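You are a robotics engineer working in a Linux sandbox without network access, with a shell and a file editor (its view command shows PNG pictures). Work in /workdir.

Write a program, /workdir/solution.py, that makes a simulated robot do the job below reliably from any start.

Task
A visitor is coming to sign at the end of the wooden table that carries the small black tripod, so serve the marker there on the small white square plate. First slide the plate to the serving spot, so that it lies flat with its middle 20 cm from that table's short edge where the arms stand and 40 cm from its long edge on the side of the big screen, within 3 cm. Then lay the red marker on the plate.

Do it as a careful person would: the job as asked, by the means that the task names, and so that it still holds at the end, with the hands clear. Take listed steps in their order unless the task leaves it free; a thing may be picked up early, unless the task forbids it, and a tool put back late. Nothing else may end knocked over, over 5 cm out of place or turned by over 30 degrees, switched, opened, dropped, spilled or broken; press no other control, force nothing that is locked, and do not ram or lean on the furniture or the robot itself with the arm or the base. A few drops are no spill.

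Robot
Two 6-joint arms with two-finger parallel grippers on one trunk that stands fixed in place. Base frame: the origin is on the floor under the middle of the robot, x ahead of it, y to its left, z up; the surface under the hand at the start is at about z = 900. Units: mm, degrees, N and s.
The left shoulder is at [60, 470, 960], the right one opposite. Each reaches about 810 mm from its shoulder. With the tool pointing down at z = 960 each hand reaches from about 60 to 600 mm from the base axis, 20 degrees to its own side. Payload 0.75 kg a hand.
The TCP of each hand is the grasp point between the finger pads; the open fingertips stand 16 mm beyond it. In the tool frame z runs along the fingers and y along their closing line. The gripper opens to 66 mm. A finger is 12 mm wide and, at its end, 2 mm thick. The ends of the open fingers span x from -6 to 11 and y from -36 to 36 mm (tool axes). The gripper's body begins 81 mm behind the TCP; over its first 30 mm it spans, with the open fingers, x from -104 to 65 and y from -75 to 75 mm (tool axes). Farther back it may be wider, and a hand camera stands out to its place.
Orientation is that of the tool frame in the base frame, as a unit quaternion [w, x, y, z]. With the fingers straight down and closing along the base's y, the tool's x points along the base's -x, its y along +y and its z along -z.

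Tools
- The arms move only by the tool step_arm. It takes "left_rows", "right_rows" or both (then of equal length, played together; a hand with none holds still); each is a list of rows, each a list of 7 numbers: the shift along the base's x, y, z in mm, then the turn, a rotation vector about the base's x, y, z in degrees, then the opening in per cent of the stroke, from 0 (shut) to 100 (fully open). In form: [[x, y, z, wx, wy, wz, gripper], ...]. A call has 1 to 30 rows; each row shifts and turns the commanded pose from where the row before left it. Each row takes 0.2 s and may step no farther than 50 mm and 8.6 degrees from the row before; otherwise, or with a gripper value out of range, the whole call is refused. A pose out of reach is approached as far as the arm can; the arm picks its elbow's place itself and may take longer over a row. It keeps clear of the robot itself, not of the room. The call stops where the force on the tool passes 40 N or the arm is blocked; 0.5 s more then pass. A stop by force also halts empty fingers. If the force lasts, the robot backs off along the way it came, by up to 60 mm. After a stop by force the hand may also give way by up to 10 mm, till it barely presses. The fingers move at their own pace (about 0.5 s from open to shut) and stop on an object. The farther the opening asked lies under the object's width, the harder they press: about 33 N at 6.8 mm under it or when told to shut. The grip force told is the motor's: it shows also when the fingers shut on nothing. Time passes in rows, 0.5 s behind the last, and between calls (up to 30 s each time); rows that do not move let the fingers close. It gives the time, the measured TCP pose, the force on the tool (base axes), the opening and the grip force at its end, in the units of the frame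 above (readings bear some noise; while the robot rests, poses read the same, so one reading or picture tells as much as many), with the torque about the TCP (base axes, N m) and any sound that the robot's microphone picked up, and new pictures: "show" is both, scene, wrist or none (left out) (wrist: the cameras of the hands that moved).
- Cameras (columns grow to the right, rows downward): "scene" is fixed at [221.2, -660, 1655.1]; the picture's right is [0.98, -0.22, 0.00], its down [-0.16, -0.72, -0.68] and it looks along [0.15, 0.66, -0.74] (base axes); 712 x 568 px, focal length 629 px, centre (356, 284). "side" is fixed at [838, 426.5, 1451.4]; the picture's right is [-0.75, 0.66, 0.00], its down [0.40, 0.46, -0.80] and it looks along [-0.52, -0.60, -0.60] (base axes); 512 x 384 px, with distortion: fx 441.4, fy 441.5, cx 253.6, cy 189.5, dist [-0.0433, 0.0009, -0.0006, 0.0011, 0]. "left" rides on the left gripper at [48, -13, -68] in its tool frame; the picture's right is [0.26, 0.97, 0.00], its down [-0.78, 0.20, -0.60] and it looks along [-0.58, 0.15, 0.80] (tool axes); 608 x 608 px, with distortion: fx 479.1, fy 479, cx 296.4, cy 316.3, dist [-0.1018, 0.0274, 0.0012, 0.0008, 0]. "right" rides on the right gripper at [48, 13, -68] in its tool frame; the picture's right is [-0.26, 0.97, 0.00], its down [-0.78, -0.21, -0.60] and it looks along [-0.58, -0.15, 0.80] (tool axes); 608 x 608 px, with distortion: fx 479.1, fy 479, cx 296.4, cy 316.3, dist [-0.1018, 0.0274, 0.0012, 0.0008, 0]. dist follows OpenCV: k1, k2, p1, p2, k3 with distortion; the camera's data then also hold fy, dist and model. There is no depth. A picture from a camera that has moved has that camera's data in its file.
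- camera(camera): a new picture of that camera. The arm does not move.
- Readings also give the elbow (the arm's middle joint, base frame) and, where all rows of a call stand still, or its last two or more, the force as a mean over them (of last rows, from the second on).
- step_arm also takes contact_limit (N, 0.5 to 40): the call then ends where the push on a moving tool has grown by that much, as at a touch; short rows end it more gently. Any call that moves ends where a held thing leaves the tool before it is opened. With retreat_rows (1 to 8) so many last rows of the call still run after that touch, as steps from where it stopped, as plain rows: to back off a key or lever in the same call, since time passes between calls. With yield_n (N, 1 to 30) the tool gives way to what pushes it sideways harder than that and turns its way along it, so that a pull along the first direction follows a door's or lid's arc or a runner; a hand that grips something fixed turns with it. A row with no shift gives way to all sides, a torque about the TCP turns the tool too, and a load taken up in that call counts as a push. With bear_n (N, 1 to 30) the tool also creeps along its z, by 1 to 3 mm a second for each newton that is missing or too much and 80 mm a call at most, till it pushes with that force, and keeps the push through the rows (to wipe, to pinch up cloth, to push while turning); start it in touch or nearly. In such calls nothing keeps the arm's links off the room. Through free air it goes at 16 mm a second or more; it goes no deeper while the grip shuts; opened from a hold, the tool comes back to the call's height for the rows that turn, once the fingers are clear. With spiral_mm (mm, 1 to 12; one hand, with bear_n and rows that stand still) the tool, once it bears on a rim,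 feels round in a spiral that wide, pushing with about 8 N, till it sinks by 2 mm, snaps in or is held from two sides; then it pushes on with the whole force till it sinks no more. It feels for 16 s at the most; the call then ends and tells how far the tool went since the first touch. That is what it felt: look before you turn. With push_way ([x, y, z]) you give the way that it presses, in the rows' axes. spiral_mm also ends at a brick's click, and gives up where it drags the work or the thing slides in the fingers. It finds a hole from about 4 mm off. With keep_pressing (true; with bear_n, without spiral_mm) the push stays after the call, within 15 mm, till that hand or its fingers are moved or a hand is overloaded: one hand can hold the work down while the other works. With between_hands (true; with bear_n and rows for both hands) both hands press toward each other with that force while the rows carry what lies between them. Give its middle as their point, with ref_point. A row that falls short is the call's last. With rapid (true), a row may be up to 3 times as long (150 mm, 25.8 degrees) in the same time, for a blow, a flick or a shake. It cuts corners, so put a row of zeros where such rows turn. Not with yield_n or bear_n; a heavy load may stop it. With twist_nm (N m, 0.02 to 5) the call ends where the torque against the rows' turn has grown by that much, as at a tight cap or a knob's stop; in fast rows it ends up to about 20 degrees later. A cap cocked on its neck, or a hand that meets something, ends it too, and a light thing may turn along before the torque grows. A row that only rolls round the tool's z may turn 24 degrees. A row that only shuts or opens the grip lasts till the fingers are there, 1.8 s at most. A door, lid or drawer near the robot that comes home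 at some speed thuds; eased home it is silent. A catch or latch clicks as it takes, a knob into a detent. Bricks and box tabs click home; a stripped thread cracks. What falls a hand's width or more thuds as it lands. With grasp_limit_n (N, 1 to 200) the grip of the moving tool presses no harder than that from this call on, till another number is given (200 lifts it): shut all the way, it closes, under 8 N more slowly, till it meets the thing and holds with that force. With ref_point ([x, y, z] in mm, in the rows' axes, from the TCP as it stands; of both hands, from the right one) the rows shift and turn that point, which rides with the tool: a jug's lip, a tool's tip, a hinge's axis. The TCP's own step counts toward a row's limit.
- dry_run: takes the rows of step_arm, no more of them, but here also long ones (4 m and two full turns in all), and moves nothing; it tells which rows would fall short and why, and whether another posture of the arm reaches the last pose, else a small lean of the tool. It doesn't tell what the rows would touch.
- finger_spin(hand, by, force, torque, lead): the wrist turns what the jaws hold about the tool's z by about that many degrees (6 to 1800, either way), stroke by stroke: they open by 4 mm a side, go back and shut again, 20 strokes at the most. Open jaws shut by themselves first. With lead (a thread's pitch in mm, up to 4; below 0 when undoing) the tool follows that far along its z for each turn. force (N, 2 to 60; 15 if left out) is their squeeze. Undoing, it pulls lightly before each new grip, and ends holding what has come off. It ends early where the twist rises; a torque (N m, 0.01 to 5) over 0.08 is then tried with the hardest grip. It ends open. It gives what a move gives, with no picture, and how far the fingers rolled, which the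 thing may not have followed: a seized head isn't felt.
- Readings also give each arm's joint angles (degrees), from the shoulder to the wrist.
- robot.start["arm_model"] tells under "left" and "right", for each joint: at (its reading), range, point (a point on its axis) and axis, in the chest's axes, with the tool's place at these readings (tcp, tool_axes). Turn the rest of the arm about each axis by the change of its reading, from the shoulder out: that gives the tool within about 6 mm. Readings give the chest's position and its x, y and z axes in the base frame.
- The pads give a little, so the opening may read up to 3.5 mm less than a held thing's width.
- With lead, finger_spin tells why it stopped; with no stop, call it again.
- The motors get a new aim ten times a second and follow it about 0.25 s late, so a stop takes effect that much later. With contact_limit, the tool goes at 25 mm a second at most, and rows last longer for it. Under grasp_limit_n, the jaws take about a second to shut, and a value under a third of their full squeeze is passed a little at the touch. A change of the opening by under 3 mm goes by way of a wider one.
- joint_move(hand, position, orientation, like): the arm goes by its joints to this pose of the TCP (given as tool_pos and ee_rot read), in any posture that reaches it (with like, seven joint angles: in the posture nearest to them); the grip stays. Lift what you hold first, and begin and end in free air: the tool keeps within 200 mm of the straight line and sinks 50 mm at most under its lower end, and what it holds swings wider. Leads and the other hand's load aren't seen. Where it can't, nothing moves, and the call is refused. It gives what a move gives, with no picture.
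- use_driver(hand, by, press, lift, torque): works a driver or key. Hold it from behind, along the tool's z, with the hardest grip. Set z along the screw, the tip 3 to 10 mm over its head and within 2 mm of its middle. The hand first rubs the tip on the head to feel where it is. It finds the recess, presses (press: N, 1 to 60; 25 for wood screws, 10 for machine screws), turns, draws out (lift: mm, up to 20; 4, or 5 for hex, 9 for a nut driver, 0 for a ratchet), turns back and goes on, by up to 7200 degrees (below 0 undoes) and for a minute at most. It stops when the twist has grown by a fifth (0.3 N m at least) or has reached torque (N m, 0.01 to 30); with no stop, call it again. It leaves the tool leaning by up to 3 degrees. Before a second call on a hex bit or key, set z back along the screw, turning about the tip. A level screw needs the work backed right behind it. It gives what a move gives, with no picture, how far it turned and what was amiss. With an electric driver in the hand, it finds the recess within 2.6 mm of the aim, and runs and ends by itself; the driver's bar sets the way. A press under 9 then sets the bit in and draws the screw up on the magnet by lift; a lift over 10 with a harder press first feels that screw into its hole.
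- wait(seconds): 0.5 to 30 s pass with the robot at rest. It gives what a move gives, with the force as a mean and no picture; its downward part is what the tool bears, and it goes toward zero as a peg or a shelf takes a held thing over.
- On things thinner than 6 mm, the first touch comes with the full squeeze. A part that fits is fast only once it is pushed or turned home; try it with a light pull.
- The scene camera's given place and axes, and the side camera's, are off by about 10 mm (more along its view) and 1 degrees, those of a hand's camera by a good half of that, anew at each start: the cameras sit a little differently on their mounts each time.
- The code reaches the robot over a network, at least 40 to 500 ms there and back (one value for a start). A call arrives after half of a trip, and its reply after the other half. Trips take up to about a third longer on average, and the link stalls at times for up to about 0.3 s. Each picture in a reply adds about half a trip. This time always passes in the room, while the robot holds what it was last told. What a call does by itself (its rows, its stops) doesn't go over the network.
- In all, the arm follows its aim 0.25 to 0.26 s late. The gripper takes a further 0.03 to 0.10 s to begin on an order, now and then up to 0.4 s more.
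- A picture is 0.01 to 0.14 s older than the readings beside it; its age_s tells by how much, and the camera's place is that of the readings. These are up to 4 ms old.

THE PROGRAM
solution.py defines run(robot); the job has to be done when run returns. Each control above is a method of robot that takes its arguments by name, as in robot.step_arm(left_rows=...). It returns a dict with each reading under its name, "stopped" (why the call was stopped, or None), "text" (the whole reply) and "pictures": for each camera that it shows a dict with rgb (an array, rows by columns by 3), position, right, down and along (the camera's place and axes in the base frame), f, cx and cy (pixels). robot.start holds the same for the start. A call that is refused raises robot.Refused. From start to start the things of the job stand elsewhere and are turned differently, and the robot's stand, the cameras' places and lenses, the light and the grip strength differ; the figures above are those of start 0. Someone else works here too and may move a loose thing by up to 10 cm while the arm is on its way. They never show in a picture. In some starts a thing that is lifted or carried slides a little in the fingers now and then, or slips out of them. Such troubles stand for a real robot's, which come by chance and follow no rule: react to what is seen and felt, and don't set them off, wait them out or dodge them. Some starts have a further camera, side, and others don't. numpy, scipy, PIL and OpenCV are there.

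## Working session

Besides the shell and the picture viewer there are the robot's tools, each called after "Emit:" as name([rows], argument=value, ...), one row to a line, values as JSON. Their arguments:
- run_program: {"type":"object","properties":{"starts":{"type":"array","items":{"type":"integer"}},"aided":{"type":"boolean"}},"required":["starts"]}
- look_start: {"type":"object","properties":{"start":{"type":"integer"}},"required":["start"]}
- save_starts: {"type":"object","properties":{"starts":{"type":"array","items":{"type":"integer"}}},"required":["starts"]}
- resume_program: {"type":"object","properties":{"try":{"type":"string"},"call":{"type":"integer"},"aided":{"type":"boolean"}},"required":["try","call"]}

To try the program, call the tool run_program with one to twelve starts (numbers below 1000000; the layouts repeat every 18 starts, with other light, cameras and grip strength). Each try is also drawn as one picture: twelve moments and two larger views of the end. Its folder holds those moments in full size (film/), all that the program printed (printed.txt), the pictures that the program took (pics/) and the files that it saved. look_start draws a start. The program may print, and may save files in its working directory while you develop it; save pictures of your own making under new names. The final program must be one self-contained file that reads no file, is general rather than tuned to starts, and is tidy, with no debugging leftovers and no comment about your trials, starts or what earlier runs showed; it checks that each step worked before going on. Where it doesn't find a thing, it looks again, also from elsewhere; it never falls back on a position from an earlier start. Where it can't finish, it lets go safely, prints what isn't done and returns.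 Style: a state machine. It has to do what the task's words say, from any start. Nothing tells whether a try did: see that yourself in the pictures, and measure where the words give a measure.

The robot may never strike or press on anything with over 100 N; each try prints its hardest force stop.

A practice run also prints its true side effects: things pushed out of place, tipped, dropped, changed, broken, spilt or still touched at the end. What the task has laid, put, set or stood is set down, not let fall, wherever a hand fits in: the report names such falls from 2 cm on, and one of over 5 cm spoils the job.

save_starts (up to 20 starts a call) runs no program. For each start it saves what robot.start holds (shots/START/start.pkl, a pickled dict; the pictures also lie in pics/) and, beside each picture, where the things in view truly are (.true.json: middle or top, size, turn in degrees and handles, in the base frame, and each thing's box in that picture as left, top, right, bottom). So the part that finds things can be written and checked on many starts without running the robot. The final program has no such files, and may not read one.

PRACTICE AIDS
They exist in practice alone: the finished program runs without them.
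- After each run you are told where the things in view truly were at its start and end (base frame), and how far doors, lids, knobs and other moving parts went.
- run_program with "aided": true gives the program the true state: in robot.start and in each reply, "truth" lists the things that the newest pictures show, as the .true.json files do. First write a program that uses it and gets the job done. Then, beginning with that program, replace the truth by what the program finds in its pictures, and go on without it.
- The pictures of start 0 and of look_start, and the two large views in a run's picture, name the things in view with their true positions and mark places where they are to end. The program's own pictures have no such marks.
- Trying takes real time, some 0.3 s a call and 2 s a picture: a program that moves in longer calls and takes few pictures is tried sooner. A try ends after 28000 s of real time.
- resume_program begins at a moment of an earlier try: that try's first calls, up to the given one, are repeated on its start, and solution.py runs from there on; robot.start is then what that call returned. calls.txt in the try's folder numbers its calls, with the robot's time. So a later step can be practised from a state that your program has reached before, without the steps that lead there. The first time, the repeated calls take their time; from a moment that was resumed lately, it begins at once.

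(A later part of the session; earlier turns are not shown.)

```bash
cd /workdir; ls; cat build.sh; wc -l src/*; cat src/d_job.py
```

```text
__pycache__
build.sh
clean.py
ev1.py
ev2.py
ev3.py
ev4.py
exp1.py
exp2.py
exp3.py
exp4.py
exp5.py
explib.py
fr.pkl
fr.py
fr2.py
fr3.py
fr4.py
geo.py
keep_draft.py
kin.py
lg.py
mont.py
pics
rep.py
runs
sh.py
shots
sl.py
solution.py
src
start0
t.py
#!/bin/bash
cd /workdir
cat src/a_vision.py src/b_survey.py src/c_plan.py src/d_job.py > clean.py
if [ "$1" = debug ]; then cat clean.py src/z_debug.py > solution.py; else cp clean.py solution.py; fi
python3 -m py_compile solution.py
  335 src/a_vision.py
   63 src/b_survey.py
  190 src/c_plan.py
  493 src/d_job.py
   44 src/z_debug.py
 1125 total


# ---------------------------------------------------------------------------------- moving


class Linkage:
    """The joints of one arm."""

    def __init__(self, model, chest):
        self.zero, self.hinges = np.array(model["at"], float), np.array(model["axis"], float)
        self.points, self.tcp = np.add(chest, model["point"]), np.add(chest, model["tcp"])
        self.axes = np.array(model["tool_axes"], float).T

    def pose(self, angles):
        """The TCP and the tool's axes at these joint angles."""
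        turns = turned(self.hinges * (angles - self.zero)[:, None])
        tcp, axes = self.tcp, self.axes
        for point, turn in zip(self.points[::-1], turns[::-1]):
            tcp, axes = point + turn @ (tcp - point), turn @ axes
        return tcp, axes

    def angles(self, toe, aim, near):
        """The joint angles, close to the given ones, that put the toe there."""

        def miss(angles):
            tcp, axes = self.pose(angles)
            return np.r_[tcp + axes @ TOE - toe, 200 * (axes - aim).ravel(), 0.01 * (angles - near)]

        return least_squares(miss, near, method="lm").x

    @staticmethod
    def slack(angles):
        """How far friction makes each joint trail its command, either way. The shoulder's grows
        as the arm leans out."""
        return np.array([0.15, 0.88 + 0.008 * angles[1], 0.0, 0.5, 0.18, 0.2, 0.22])


def step_between(pose, other):
    return np.r_[other[0] - pose[0], turn_between(pose[1], other[1])]


class Arm:
    """One arm. Its joints are soft, so each move starts from where the toe is read to be."""
    TRAVEL_Z = TABLE_Z + 100

    def __init__(self, robot, hand, readings):
        self.robot, self.hand, self.readings = robot, hand, readings
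        self.linkage = Linkage(robot.start["arm_model"][hand], robot.start["chest position"])
        self.lead = np.zeros(7)     # by how much the command is ahead of each joint
        self.aim = self.axes        # the tool axes that are wanted
        self.opening = FULL_OPENING
        self.touching = False
        self.mount = None           # the camera's mounting error, once measured

    @property
    def tcp(self):
        return np.array(self.readings[self.hand + "_tool_pos"], float)

    @property
    def axes(self):
        return Rotation.from_quat(np.roll(self.readings[self.hand + "_ee_rot"], -1)).as_matrix()

    @property
    def toe(self):
        return self.tcp + self.axes @ TOE

    @property
    def angles(self):
        return np.array(self.readings[self.hand + "_joint angles"], float)

    @property
    def width(self):
        return float(self.readings[self.hand + "_grip_width"])

    @property
    def stretch(self):
        return float(np.linalg.norm(shoulder_to_wrist(self.hand, self.toe, self.axes)))

    def send(self, steps, **options):
        """Plays steps (shift and turn) at the present opening. False if the arm was stopped."""
        rows = [[*map(float, step), 100 * self.opening / FULL_OPENING] for step in steps]
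        for first in range(0, len(rows), 30):
            reply = self.robot.step_arm(**{self.hand + "_rows": rows[first:first + 30]}, **options)
            self.readings.update(reply)
            if reply["stopped"]:
                print(f"The {self.hand} arm was stopped: {reply['stopped']}")
                self.lead = np.zeros(7)
                return False
        return True

    def glide(self, toe, pace):
        """Goes straight toward a place at pace mm a row, turning to the aim. Each joint's slack
        is taken up just before that joint has to move."""
        start, axes = self.toe, self.axes
        turn = turn_between(axes, self.aim)
        count = int(max(np.linalg.norm(toe - start) / pace, np.linalg.norm(turn) / 5)) + 1
        way = [self.linkage.angles(start, axes, self.angles)] * 3
        for share in np.arange(1, count + 1) / count:
            aim = turned(share * turn) @ axes
            place = nearest_reached(self.hand, start + share * (toe - start), aim)
            way.append(self.linkage.angles(place, aim, way[-1]))
        way += way[-1:] * 2
        poses = [self.linkage.pose(way[0] + self.lead)]
        wanted, passed = self.lead, way[0]
        for angles, coming in zip(way[1:], way[3:] + way[-1:] * 2):
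            moves, slack = abs(coming - passed) > 0.1, self.linkage.slack(angles)
            wanted = np.where(moves, np.sign(coming - passed) * slack, wanted)
            passed = np.where(moves, coming, passed)
            self.lead = self.lead + np.clip(wanted - self.lead, -slack, slack)
            poses.append(self.linkage.pose(angles + self.lead))
        return self.send([step_between(a, b) for a, b in zip(poses, poses[1:])])

    def move(self, toe, aim=None, pace=30.0, within=5.0):
        """Brings the toe to a place, or as near as the arm reaches. True if it got there.
        Far stretched, the arm may stop at its own friction, and tries again."""
        self.aim = self.aim if aim is None else aim
        toe = nearest_reached(self.hand, toe, self.aim)
        for _ in range(3):
            stretched = self.stretch > EASY_REACH + 20
            if not self.glide(toe, pace) and not stretched:
                return False
            if np.linalg.norm(toe - self.toe) < within:
                break
        return np.linalg.norm(toe - self.toe) < within + 10

    def lift_off(self):
        """Lifts the toe from a surface by the shoulder alone, so that it does not drag."""
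        shoulder, z = np.eye(7)[1], self.toe[2]
        step = step_between(self.linkage.pose(self.angles),
                            self.linkage.pose(self.angles - 0.5 * shoulder))
        self.touching = False
        for rows in [5] + [2] * 9:
            if not self.send([step] * rows + [np.zeros(6)]) or self.toe[2] > z + 6:
                break
        self.lead = -shoulder * self.linkage.slack(self.angles)

    def rise(self, z, pace=8.0):
        """Goes up without stretching any farther, unless the toe is that high already."""
        if self.touching:
            self.lift_off()
        above = nearest_reached(self.hand, at_height(self.toe, z), self.aim, self.stretch - 2)
        return self.toe[2] > z - 8 or self.move(above, pace=pace, within=8.0)

    def travel(self, toe, aim):
        """Goes to a place by way of a height that clears the low things on the table."""
        return (self.rise(self.TRAVEL_Z, 20.0)
                and self.move(at_height(toe, max(toe[2], self.TRAVEL_Z)), aim, within=20.0))

    def bear(self, press, shift=(0.0, 0.0), rows=8):
        """Bears down with a force, and goes sideways meanwhile."""
        self.touching = True
        steps = [np.r_[shift, np.zeros(4)] / rows] * rows
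        return self.send(steps, bear_n=press, push_way=[0, 0, -1])

    def hover(self, place, height):
        """Comes down to a height over a place; while high, it stays a little short of it."""
        short = at_height(0.6 * max(height - 15, 0.0) * self.aim[:, 2], 0.0)
        return self.move(place + height * UP - short, pace=12.0 if height > 20 else 6.0, within=7.0)

    def touch(self, surface):
        """Sinks until it bears lightly. True if that is at the height of the surface."""
        for _ in range(10):
            before = self.toe[2]
            if not self.bear(TOUCH_PRESS):
                return False
            if before - self.toe[2] < 1.0 or self.toe[2] < surface - 15:
                break
        return abs(self.toe[2] - surface) < 15

    def grip(self, opening, squeeze, rows=2):
        self.opening = opening
        return self.send(np.zeros((rows, 6)), grasp_limit_n=squeeze)

    def holds_marker(self):
        return self.opening < MARKER_RADIUS and 8 < self.width < 2 * MARKER_RADIUS + 7

    def look(self):
        reply = self.robot.camera(camera=self.hand)
        view = View(self.hand, reply["pictures"][self.hand])
        if self.mount is None and self.width > 20:
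            self.mount = mount_error(view, self.tcp, self.axes, self.width)
        if self.mount is not None:
            view.position = view.position + self.axes @ self.mount
        return view


def viewpoint(toe, aim):
    """Where the toe stands back so that the hand camera sees what lies at its goal."""
    return toe + aim @ [20.0, 0.0, -115.0]


def over_plate(view, place):
    """Whether the view shows the plate's face, lit or shaded, and little wood round this place."""
    cells = grid(*around(place, 20), 2.0)
    warmth, light, seen = view.shades(cells, PLATE_Z)
    shown = seen & (light > 0.45) & ~view.red(cells, PLATE_Z)
    plate, wood = np.mean(shown & (warmth < 0.7)), np.mean(shown & (warmth >= 0.7))
    return plate > 0.1 and wood < 0.4 * plate


def marker_aside(view, arm):
    """How far to the left of the toe the barrel passes between the fingers, or None."""
    ahead, left = (direction(bearing(arm.axes[:, 1]) + a) for a in (-90, 0))
    local = grid((-12, 12), (-arm.width / 2, arm.width / 2), 1.0)
    cells = arm.toe[:2] + local[..., :1] * ahead + local[..., 1:] * left
    red = view.red(cells, arm.toe[2] + MARKER_RADIUS)
    return float(local[..., 1][red].mean()) if red.sum() > 100 else None


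# --------------------------------------------------------------------------------- the job


class Job:
    """A state machine: each state is a method that returns the next one."""
    VIEW_HEIGHT, HOVER_HEIGHT, CREEP_HEIGHT = 47.0, 32.0, 11.0
    TRIES = {"survey": 6, "look": 30, "search": 10, "reach_plate": 8, "reach_marker": 8}

    def __init__(self, robot):
        self.robot = robot
        readings = dict(robot.start)
        self.arms = {hand: Arm(robot, hand, readings) for hand in SHOULDER}
        self.cameras = {name: np.array(picture["position"], float)
                        for name, picture in robot.start["pictures"].items() if name not in SHOULDER}
        self.visits = Counter()
        self.corrections = {}
        self.spot = self.plate = self.marker = self.clutter = None
        self.plate_served = False
        self.slide_lean = SLIDE_LEAN
        self.marker_home = None         # where the marker last lay on the bare table
        self.arm = self.slide = self.pick = self.goal = None
        self.arm_offset = np.zeros(3)   # the working arm's readings less the cameras' measure

    def run(self):
        state = self.survey
        while state:
            self.visits[state.__name__] += 1
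            if self.visits[state.__name__] > self.TRIES.get(state.__name__, np.inf):
                state = self.give_up
            try:
                state = state()
            except self.robot.Refused as refusal:
                print(f"A call was refused: {refusal}")
                state = self.give_up if state != self.give_up else None

    # Helpers.

    def fixed_views(self):
        views = [View(name, self.robot.camera(camera=name)["pictures"][name])
                 for name in self.cameras]
        for view in views:
            view.correct(self.corrections.get(view.name, np.zeros(6)))
        return views

    def clear_hands(self, choice=0):
        """Takes the hands up and back, to where they hide the least (or the next best place)."""
        targets = [thing.centre for thing in (self.plate, self.marker) if thing]
        targets.append(np.mean(SEARCH_AREA, 1) if self.spot is None else self.spot)
        clear = True
        for arm in sorted(self.arms.values(), key=lambda arm: arm.toe[2]):
            places = resting_places(arm.hand, self.cameras.values(), targets)
            toe, heading = places[choice % len(places)]
            if np.linalg.norm(arm.toe - toe) > 30:
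                clear &= arm.rise(arm.TRAVEL_Z, 20.0)
                arm.opening = FULL_OPENING
                clear &= arm.travel(toe, attitude(heading, 0))
        return clear

    def locate(self):
        """Finds the plate and the marker, by the fixed cameras where they show them."""
        views = self.fixed_views() + [arm.look() for arm in self.arms.values()]

        def agreed(find):
            found = {view: find(view) for view in views}
            fixed = [t for view, t in found.items() if t and view.name in self.cameras]
            things = fixed or [t for t in found.values() if t][:1]
            if not things or distance(things[0].centre, things[-1].centre) > 25:
                return None, found
            return things[0]._replace(centre=np.mean([t.centre for t in things], 0)), found

        self.plate, plates = agreed(find_plate)
        self.marker, markers = agreed(find_marker)
        if self.marker_on_plate():
            self.marker, markers = agreed(lambda view: find_marker(view, rests_on=PLATE_Z))
        elif self.marker and self.plate and not self.marker_on_plate(1.5 * PLATE_SIDE):
            self.marker_home = middle_of(self.marker)
        # A hand camera helps to map the clutter once it is lined up with the others.
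        lined_up = [view for view in views if view.name in self.cameras]
        for view in views:
            shifts = [thing.centre - seen[view].centre for thing, seen
                      in ((self.plate, plates), (self.marker, markers)) if thing and seen[view]]
            if view.name in SHOULDER and shifts and np.linalg.norm(shifts[0]) < 45:
                view.position = view.position + at_height(np.mean(shifts, 0), 0.0)
                lined_up.append(view)
        self.clutter = Clutter(lined_up, self.marker)

    def marker_on_plate(self, within=PLATE_SIDE / 2):
        return bool(self.plate and self.marker
                    and distance(middle_of(self.marker), self.plate.centre) < within)

    def plate_near(self, place):
        """The plate's middle as the fixed cameras show it past a hand, or None."""
        plates = [find_plate(view, around(place, 200)) for view in self.fixed_views()]
        return min((plate.centre for plate in plates if plate),
                   key=lambda centre: distance(centre, place), default=None)

    def plate_has_moved(self):
        centre = self.plate_near(self.plate.centre)
        return centre is not None and distance(centre, self.plate.centre) > PLATE_AIM

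    def release(self, place):
        """Sets the held marker down, opens gently and lifts the fingers off. It lands in a light
        grip, in which it settles level without its cap being wrenched."""
        arm = self.arm
        arm.hover(place, self.CREEP_HEIGHT + 3)
        arm.grip(0.0, LIGHT_GRIP, rows=4)
        arm.touch(place[2])
        arm.grip(2 * MARKER_RADIUS + 4, LIGHT_GRIP)
        for opening in (24.0, 32.0):
            arm.grip(opening, FULL_GRIP)
        arm.rise(place[2] + self.HOVER_HEIGHT, pace=6.0)

    # States.

    def survey(self):
        """Measures the table's corner, and with it the spot and the cameras' errors."""
        attempt = self.visits["survey"] - 1
        if attempt:
            self.clear_hands(attempt - 1)
        sightings = [Sighting(view, find_edge(view, 180), find_edge(view, -90),
                              find_plate(view), find_marker(view)) for view in self.fixed_views()]
        for arm in self.arms.values():
            view = arm.look()
            sightings.append(Sighting(view, None, None, find_plate(view), find_marker(view)))
        solved = solve_survey(sightings)
        if not solved:
            return self.survey
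        self.spot, self.corrections = solved
        return self.look

    def look(self):
        """With the hands out of the way, sees how things lie."""
        self.clear_hands()
        self.locate()
        return self.choose

    def search(self):
        """Looks again with the arms elsewhere."""
        self.clear_hands(self.visits["search"])
        self.locate()
        return self.choose

    def choose(self):
        """Takes up the first step that is not done. The marker is taken off a plate that has to
        be slid again."""
        if not self.plate:
            return self.search
        settled = self.plate_served or self.visits["slide_plate"] >= 4
        self.plate_served = (distance(self.plate.centre, self.spot)
                             < (PLATE_TOLERANCE if settled else PLATE_AIM))
        if self.plate_served:
            if self.marker_on_plate(MARKER_TOLERANCE):
                return self.finish
            self.goal = at_height(self.plate.centre, PLATE_Z)
        elif self.marker_on_plate() and self.marker_home is not None:
            self.goal = at_height(self.marker_home, TABLE_Z)
        else:
            return self.reach_plate
        return self.reach_marker if self.marker else self.search

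    def reach_plate(self):
        """Puts the fingertips on the plate's middle."""
        self.slide = plan_slide(self.clutter, self.plate, self.spot, self.slide_lean)
        if not self.slide:
            return self.search
        hold = self.slide.hold
        self.arm = arm = self.arms[hold.hand]
        aim, centre = attitude(hold.heading, hold.lean), self.plate.centre
        if not arm.travel(viewpoint(at_height(centre, PLATE_Z), aim), aim):
            return self.look
        seen = find_plate(arm.look(), around(centre, 150))
        if not seen or distance(seen.centre, centre) > 40:
            return self.look
        arm.opening = hold.opening
        place = at_height(seen.centre, PLATE_Z)
        if (arm.hover(place, self.HOVER_HEIGHT) and over_plate(arm.look(), arm.toe)
                and arm.hover(place, self.CREEP_HEIGHT) and arm.touch(PLATE_Z)
                and over_plate(arm.look(), arm.toe)):
            return self.slide_plate
        return self.look

    def slide_plate(self):
        """Bears lightly on the plate and takes it along, correcting by what the cameras show."""
        arm, centre = self.arm, self.plate.centre
        _, corner, end = self.slide.route
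        arm.bear(SLIDE_PRESS)
        for place in (corner, end, end, end):
            length, offset = distance(place, centre), arm.toe[:2] - centre
            if length < 5:
                continue
            if not arm.bear(SLIDE_PRESS, place - centre, rows=int(length / 6) + 3):
                break
            if not over_plate(arm.look(), arm.toe):
                self.slide_lean = max(self.slide.hold.lean - 6, 24)
                break
            felt, seen = arm.toe[:2] - offset, self.plate_near(place)
            centre = felt if seen is None or distance(seen, felt) > 30 else seen
        arm.rise(PLATE_Z + self.HOVER_HEIGHT, pace=6.0)
        return self.look

    def reach_marker(self):
        """Brings the open fingers down on both sides of the barrel."""
        surface = PLATE_Z if self.marker_on_plate() else TABLE_Z
        self.pick = pick = plan_pick(self.clutter, self.marker, surface, self.goal, self.plate.yaw)
        if not pick:
            return self.search
        self.arm = arm = self.arms[pick.hold.hand]
        aim = attitude(pick.hold.heading, pick.hold.lean)
        arm.opening = pick.hold.opening
        if not arm.travel(viewpoint(pick.toe, aim), aim):
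            return self.look
        for height in (self.VIEW_HEIGHT, self.HOVER_HEIGHT, self.CREEP_HEIGHT):
            seen = find_marker(arm.look(), around(self.marker.centre, 150), surface)
            if seen:
                if (distance(seen.centre, self.marker.centre) > 40
                        or abs(wrap(seen.yaw - self.marker.yaw, 180)) > 15):
                    return self.look
                self.arm_offset = at_height(seen.centre - self.marker.centre, 0.0)
            elif height == self.VIEW_HEIGHT:
                return self.look
            if not arm.hover(pick.toe + self.arm_offset, height):
                return self.look
        if not arm.touch(surface):
            return self.look
        aside = marker_aside(arm.look(), arm)
        if aside is None or abs(aside) > arm.width / 2 - MARKER_RADIUS or self.plate_has_moved():
            return self.look
        return self.grasp_marker

    def grasp_marker(self):
        arm = self.arm
        self.arm_offset = arm.toe - self.pick.toe
        arm.grip(0.0, FIRM_GRIP, rows=4)
        return self.carry_marker if arm.holds_marker() else self.put_back

    def carry_marker(self):
        """Carries it low, so that it could not fall far, until it hangs over its goal."""
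        arm = self.arm
        (lifted, _), *route = plan_carry(self.clutter, self.pick, self.goal)
        if not (arm.rise(lifted[2] + self.arm_offset[2]) and arm.holds_marker()):
            return self.put_back
        for place, heading in route:
            aim = attitude(heading, self.pick.hold.lean)
            if not (arm.move(place + self.arm_offset, aim, pace=12.0, within=12.0)
                    and arm.holds_marker()):
                return self.put_back
        return self.lay_marker

    def lay_marker(self):
        arm, pick = self.arm, self.pick
        if self.plate_served and (self.plate_has_moved() or not over_plate(arm.look(), arm.toe)):
            return self.put_back
        self.release(self.goal + self.arm_offset + at_height(pick.ahead * direction(pick.lay_heading), 0.0))
        return self.look

    def put_back(self):
        """Sets the marker down where it lay, if it is still in the hand."""
        arm, pick = self.arm, self.pick
        place = pick.toe + self.arm_offset
        if arm.holds_marker():
            arm.rise(place[2] + self.HOVER_HEIGHT)
            arm.move(place + self.HOVER_HEIGHT * UP, attitude(pick.hold.heading, pick.hold.lean), 12.0)
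        if arm.holds_marker():
            self.release(place)
        else:
            arm.grip(32.0, FULL_GRIP)
        return self.look

    def finish(self):
        print(f"Done: the plate lies {distance(self.plate.centre, self.spot):.0f} mm from the spot, the "
              f"marker {distance(middle_of(self.marker), self.plate.centre):.0f} mm from its middle.")

    def give_up(self):
        if self.arm and self.arm.holds_marker():
            self.release(at_height(self.arm.toe, TABLE_Z))
        self.clear_hands()
        if not self.plate_served:
            print("Not done: the plate is not known to lie at the serving spot.")
        if not self.marker_on_plate(MARKER_TOLERANCE):
            print("Not done: the marker is not known to lie on the middle of the plate.")


def run(robot):
    Job(robot).run()
```

```bash
cd /workdir; cat src/c_plan.py; cat exp4.py
```

```text
# -------------------------------------------------------------------------------- planning

Hold = namedtuple("Hold", "hand heading lean opening")
Slide = namedtuple("Slide", "hold route")
# The toe grips so far ahead of the marker's middle; the marker is laid at another heading.
Pick = namedtuple("Pick", "hold toe ahead lay_heading")


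class Clutter:
    """How far each place on the table is from the dark things that stand on it."""
    STEP, MARGIN = 3.0, 30.0

    def __init__(self, views, marker):
        cells = grid(*SEARCH_AREA, self.STEP)
        shown = np.zeros(cells.shape[:2], bool)
        free = shown.copy()
        for view in views:
            _, light, seen = view.shades(cells, TABLE_Z + 5)
            dark = cv2.dilate((seen & (light < 0.5)).astype(np.uint8), np.ones((3, 3))) > 0
            shown |= seen
            free |= seen & ~dark
        if marker:
            along, across = ((cells - marker.centre) @ direction(marker.yaw + a) for a in (0, 90))
            free |= (abs(along) < MARKER_HALF + 12) & (abs(across) < MARKER_RADIUS + 10)
        self.room = self.STEP * cv2.distanceTransform((free | ~shown).astype(np.uint8),
                                                      cv2.DIST_L2, 5)

    def gaps(self, balls):
        """Clearance of balls (x, y, z, radius) from the clutter."""
        index = np.rint((balls[:, :2] - np.array(SEARCH_AREA)[:, 0]) / self.STEP).astype(int)
        beside = self.room[tuple(np.clip(index, 0, np.array(self.room.shape) - 1).T)]
        above = balls[:, 2] - TABLE_Z - CLUTTER_HEIGHT
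        return np.where(above > 0, np.hypot(beside, above), beside) - balls[:, 3]

    def crowding(self, balls):
        """0 for balls that keep well clear, 1 for each that just touches."""
        return float(np.sum(np.clip(1 - self.gaps(balls) / self.MARGIN, 0, None) ** 2))


def hand_balls(hold, toe):
    """Balls round the low parts of a hand: camera, mount, fingers and the ends of their rail."""
    half, camera = hold.opening / 2, -14 * SIDE[hold.hand]
    finger = [(5, half + 2, 12, 5), (8, half + 6, -8, 12), (14, half + 10, -36, 18),
              (10, 58, -96, 22)]
    balls = np.array([(53, camera, -75, 15), (50, camera, -100, 15), (-80, 0, -110, 30)] +
                     [(x, sign * y, z, r) for x, y, z, r in finger for sign in (-1, 1)], float)
    balls[:, :3] = toe + (balls[:, :3] - TOE) @ attitude(hold.heading, hold.lean).T
    return balls


def shoulder_to_wrist(hand, toe, aim):
    return toe - aim @ (TOE + [0, 0, WRIST_TO_TCP]) - SHOULDER[hand]


def nearest_reached(hand, toe, aim, limit=FULL_REACH):
    """The place itself, or the nearest at that height that the arm reaches. Only close to the
    table may the arm stretch to the limit."""
    arm = shoulder_to_wrist(hand, toe, aim)
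    reach = np.interp(toe[2] - TABLE_Z, [40, 100], [max(limit, EASY_REACH), EASY_REACH])
    excess = np.linalg.norm(arm[:2]) - np.sqrt(reach ** 2 - arm[2] ** 2)
    return toe - at_height(max(excess, 0.0) * direction(bearing(arm)), 0.0)


def strain(hold, toe):
    """How awkward a place is: a nearly stretched arm moves coarsely and takes its own friction
    for a blow. Infinite out of reach."""
    arm = shoulder_to_wrist(hold.hand, toe, attitude(hold.heading, hold.lean))
    if (np.linalg.norm(arm) > FULL_REACH or np.linalg.norm(arm[:2]) < 170
            or abs(wrap(hold.heading - bearing(arm))) > 105):
        return np.inf
    return (max(np.linalg.norm(arm) - EASY_REACH, 0.0) / 15) ** 3


def along_route(route, longest_step):
    """Evenly spaced places on each leg of a route, each with its share of the whole way."""
    places = [route[0]]
    for a, b in zip(route, route[1:]):
        places += list(np.linspace(a, b, int(distance(a, b) / longest_step) + 2)[1:])
    gone = np.cumsum([distance(a, b) + 1e-6 for a, b in zip(places, places[1:])])
    return list(zip(places[1:], gone / gone[-1]))


def plan_route(start, end, cost_at):
    """The cheapest way from start to end, straight or by one corner: its cost and its places.
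    cost_at(place, share of the way) is the cost of passing there."""
    options = []
    for corner in [(start + end) / 2] + [start + r * direction(a)
                                         for r in (20, 45, 90) for a in range(0, 360, 30)]:
        length = distance(start, corner) + distance(corner, end)
        cost = sum(cost_at(*step) for step in along_route([start, corner, end], 12.0))
        options.append((cost + length / 25, [start, corner, end]))
    return min(options, key=lambda option: option[0])


def plan_slide(clutter, plate, spot, max_lean):
    """Chooses the hand and its lean for pressing on the plate, and the plate's way. Where one
    arm does not reach both ends, the way ends short, for the other arm to take over."""
    start, spot = at_height(plate.centre, PLATE_Z), at_height(spot, PLATE_Z)
    options = []
    for hand, turn, lean in product(SHOULDER, range(-30, 31, 10), range(21, max_lean + 1, 3)):
        hold = Hold(hand, bearing(spot - SHOULDER[hand]) + turn, lean, 24.0)
        end = nearest_reached(hand, spot, attitude(hold.heading, lean), EASY_REACH + 10)
        cost = sum(strain(hold, toe + 20 * UP) + 2 * clutter.crowding(hand_balls(hold, toe))
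                   for toe in (start, end))
        options.append((cost + lean / 10 + (turn / 20) ** 2 + np.sqrt(distance(end, spot)), hold, end))
    cost, hold, end = min(options, key=lambda option: option[0])
    if cost == np.inf:
        return None
    rim = np.array([direction(plate.yaw + a) * PLATE_SIDE / 2 + direction(plate.yaw + a + 90) * s
                    for a in range(0, 360, 90) for s in np.arange(-3, 3) * PLATE_SIDE / 6])

    def cost_at(place, _):
        toe = at_height(place, PLATE_Z)
        load = np.column_stack([at_height(place + rim, PLATE_Z), np.zeros(len(rim))])
        return clutter.crowding(np.vstack([load, hand_balls(hold, toe)])) + 0.2 * strain(hold, toe)

    return Slide(hold, plan_route(start[:2], end[:2], cost_at)[1])


def plan_pick(clutter, marker, surface, goal, plate_yaw):
    """Chooses a grip on the barrel from which the marker can also be laid at the goal. At the
    edge of the arm's reach the fingers come down askew and turn the marker as they shut."""
    options = []
    for hand, lean in product(SHOULDER, range(15, MAX_LEAN + 1, 3)):
        lays = []
        for turn in range(-60, 61, 10):
            hold = Hold(hand, bearing(goal - SHOULDER[hand]) + turn, lean, 30.0)
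            off_diagonal = wrap(hold.heading - plate_yaw - 45, 90)
            lays.append(((turn / 45) ** 2 + (off_diagonal / 45) ** 2 + strain(hold, goal + 25 * UP)
                         + 3 * clutter.crowding(hand_balls(hold, goal)), hold.heading))
        lay_cost, lay_heading = min(lays)
        for flip, askew, tailward in product((0, 180), range(-35, 36, 5), (-20, 0, 10)):
            toe = at_height(middle_of(marker) + tailward * direction(marker.yaw), surface)
            hold = Hold(hand, wrap(marker.yaw + flip + askew), lean, FULL_OPENING)
            effort = lay_cost + strain(hold, toe + 25 * UP)
            if effort == np.inf:
                continue
            for opening in (FULL_OPENING, 54.0, 42.0):
                hold = hold._replace(opening=opening)
                along, across = abs(direction(askew))
                slack = opening / 2 * along - 15 * across - MARKER_RADIUS
                cost = (effort + ((lean - 21) / 20) ** 2 + (askew / 20) ** 2 + (tailward / 15) ** 2
                        + (10 / max(slack, 1.0)) ** 2 + 8 * clutter.crowding(hand_balls(hold, toe)))
                options.append((cost, Pick(hold, toe, -tailward if flip else tailward, lay_heading)))
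    return min(options, key=lambda option: option[0])[1] if options else None


def plan_carry(clutter, pick, goal):
    """Toe places and headings that take the held marker to the goal, as low as is safe."""
    turn = wrap(pick.lay_heading - pick.hold.heading)
    end = goal[:2] + pick.ahead * direction(pick.lay_heading)
    options = []
    for z in TABLE_Z + np.array([30.0, 36.0, 42.0]):

        def cost_at(place, share):
            hold = pick.hold._replace(heading=pick.hold.heading + share * turn, opening=15.0)
            toe = at_height(place, z)
            load = [(*(place + (s - pick.ahead) * direction(hold.heading)), z, MARKER_RADIUS)
                    for s in np.linspace(-MARKER_HALF, MARKER_HALF, 7) * 1.1]
            return (clutter.crowding(np.vstack([load, hand_balls(hold, toe)]))
                    + 0.2 * strain(hold, toe))

        cost, route = plan_route(pick.toe[:2], end, cost_at)
        options.append((cost + (z - TABLE_Z) / 8, z, route))
    _, z, route = min(options, key=lambda option: option[:2])
    return [(at_height(place, z), pick.hold.heading + share * turn)
            for place, share in [(route[0], 0.0)] + along_route(route, 80.0)]


def resting_places(hand, cameras, targets):
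    """Toe places and headings for an idle hand, those that hide the targets least first.
    From the last two in the list below, its camera overlooks the table."""
    options = []
    for rank, (inward, out, up) in enumerate([(35, 320, 160), (0, 320, 160), (-40, 320, 160),
                                              (20, 400, 190), (50, 400, 190)]):
        heading = -SIDE[hand] * inward
        toe = at_height(SHOULDER[hand][:2] + out * direction(heading), TABLE_Z + up)
        wrist = toe + 215 * UP
        elbow = at_height(SHOULDER[hand], wrist[2])
        balls = [(toe + 30 * UP, 60), (toe + 115 * UP, 120)]
        balls += [(elbow + share * (wrist - elbow), 75) for share in (0.4, 0.6, 0.8, 1.0)]
        hiding = 0.0
        for camera, target, (centre, radius) in product(cameras, targets, balls):
            sight = at_height(target, TABLE_Z) - camera
            miss = np.linalg.norm(np.cross(centre - camera, sight)) / np.linalg.norm(sight)
            hiding += max(0.0, radius + 30 - miss)
        options.append((hiding + 10 * rank, rank, toe, heading))
    return [option[2:] for option in sorted(options)]


def run(robot):
    job=Job(robot); arm=job.arms['right']
    def P():
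        T={t['name']:t for t in robot.camera(camera='right')['truth']}
        if 'coaster with transfer' not in T: T={t['name']:t for t in robot.camera(camera='scene')['truth']}
        t=T['coaster with transfer']; return np.array(t['centre'][:2])
    p=home=P(); first=True; out=[]
    for lean,roll,opening,force in CASES:
        h=47; aim=turned(roll*at_height(direction(h),0.0))@attitude(h,lean); arm.opening=opening
        place=at_height(p,PLATE_Z)
        if first: arm.travel(place,aim); first=False
        arm.move(place+25*UP,aim,12.0,7.0); arm.hover(place,11); arm.touch(PLATE_Z)
        if force>2: arm.bear(force)
        p=P(); s=f'lean {lean} roll {roll} open {opening} N {force} z {arm.toe[2]:.1f}'
        for sign in (1,-1):
            t0=arm.toe[:2]; u=direction(57)*sign
            ok=arm.bear(force,(24 if sign>0 else max(12,min(30,(home-p)@u)))*u,6)
            q=P(); s+=f' | toe {(arm.toe[:2]-t0)@u:.0f} plate {(q-p)@u:.0f} {"" if ok else "STOP"}'; p=q
        out.append(s)
        arm.rise(PLATE_Z+25)
    print('\n'.join(out))
CASES=[(33,0,24,5),(33,6,24,5),(33,-6,24,5),(33,12,24,5),(33,-12,24,5),(33,0,0,5),(33,0,50,5),(33,0,24,1),(33,0,24,2),(27,0,24,5),(20,0,24,5),(12,0,24,5),(0,0,24,5),(40,0,24,5),(40,0,24,1),(20,6,24,5),(20,-6,24,5),(20,0,0,5)]
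```

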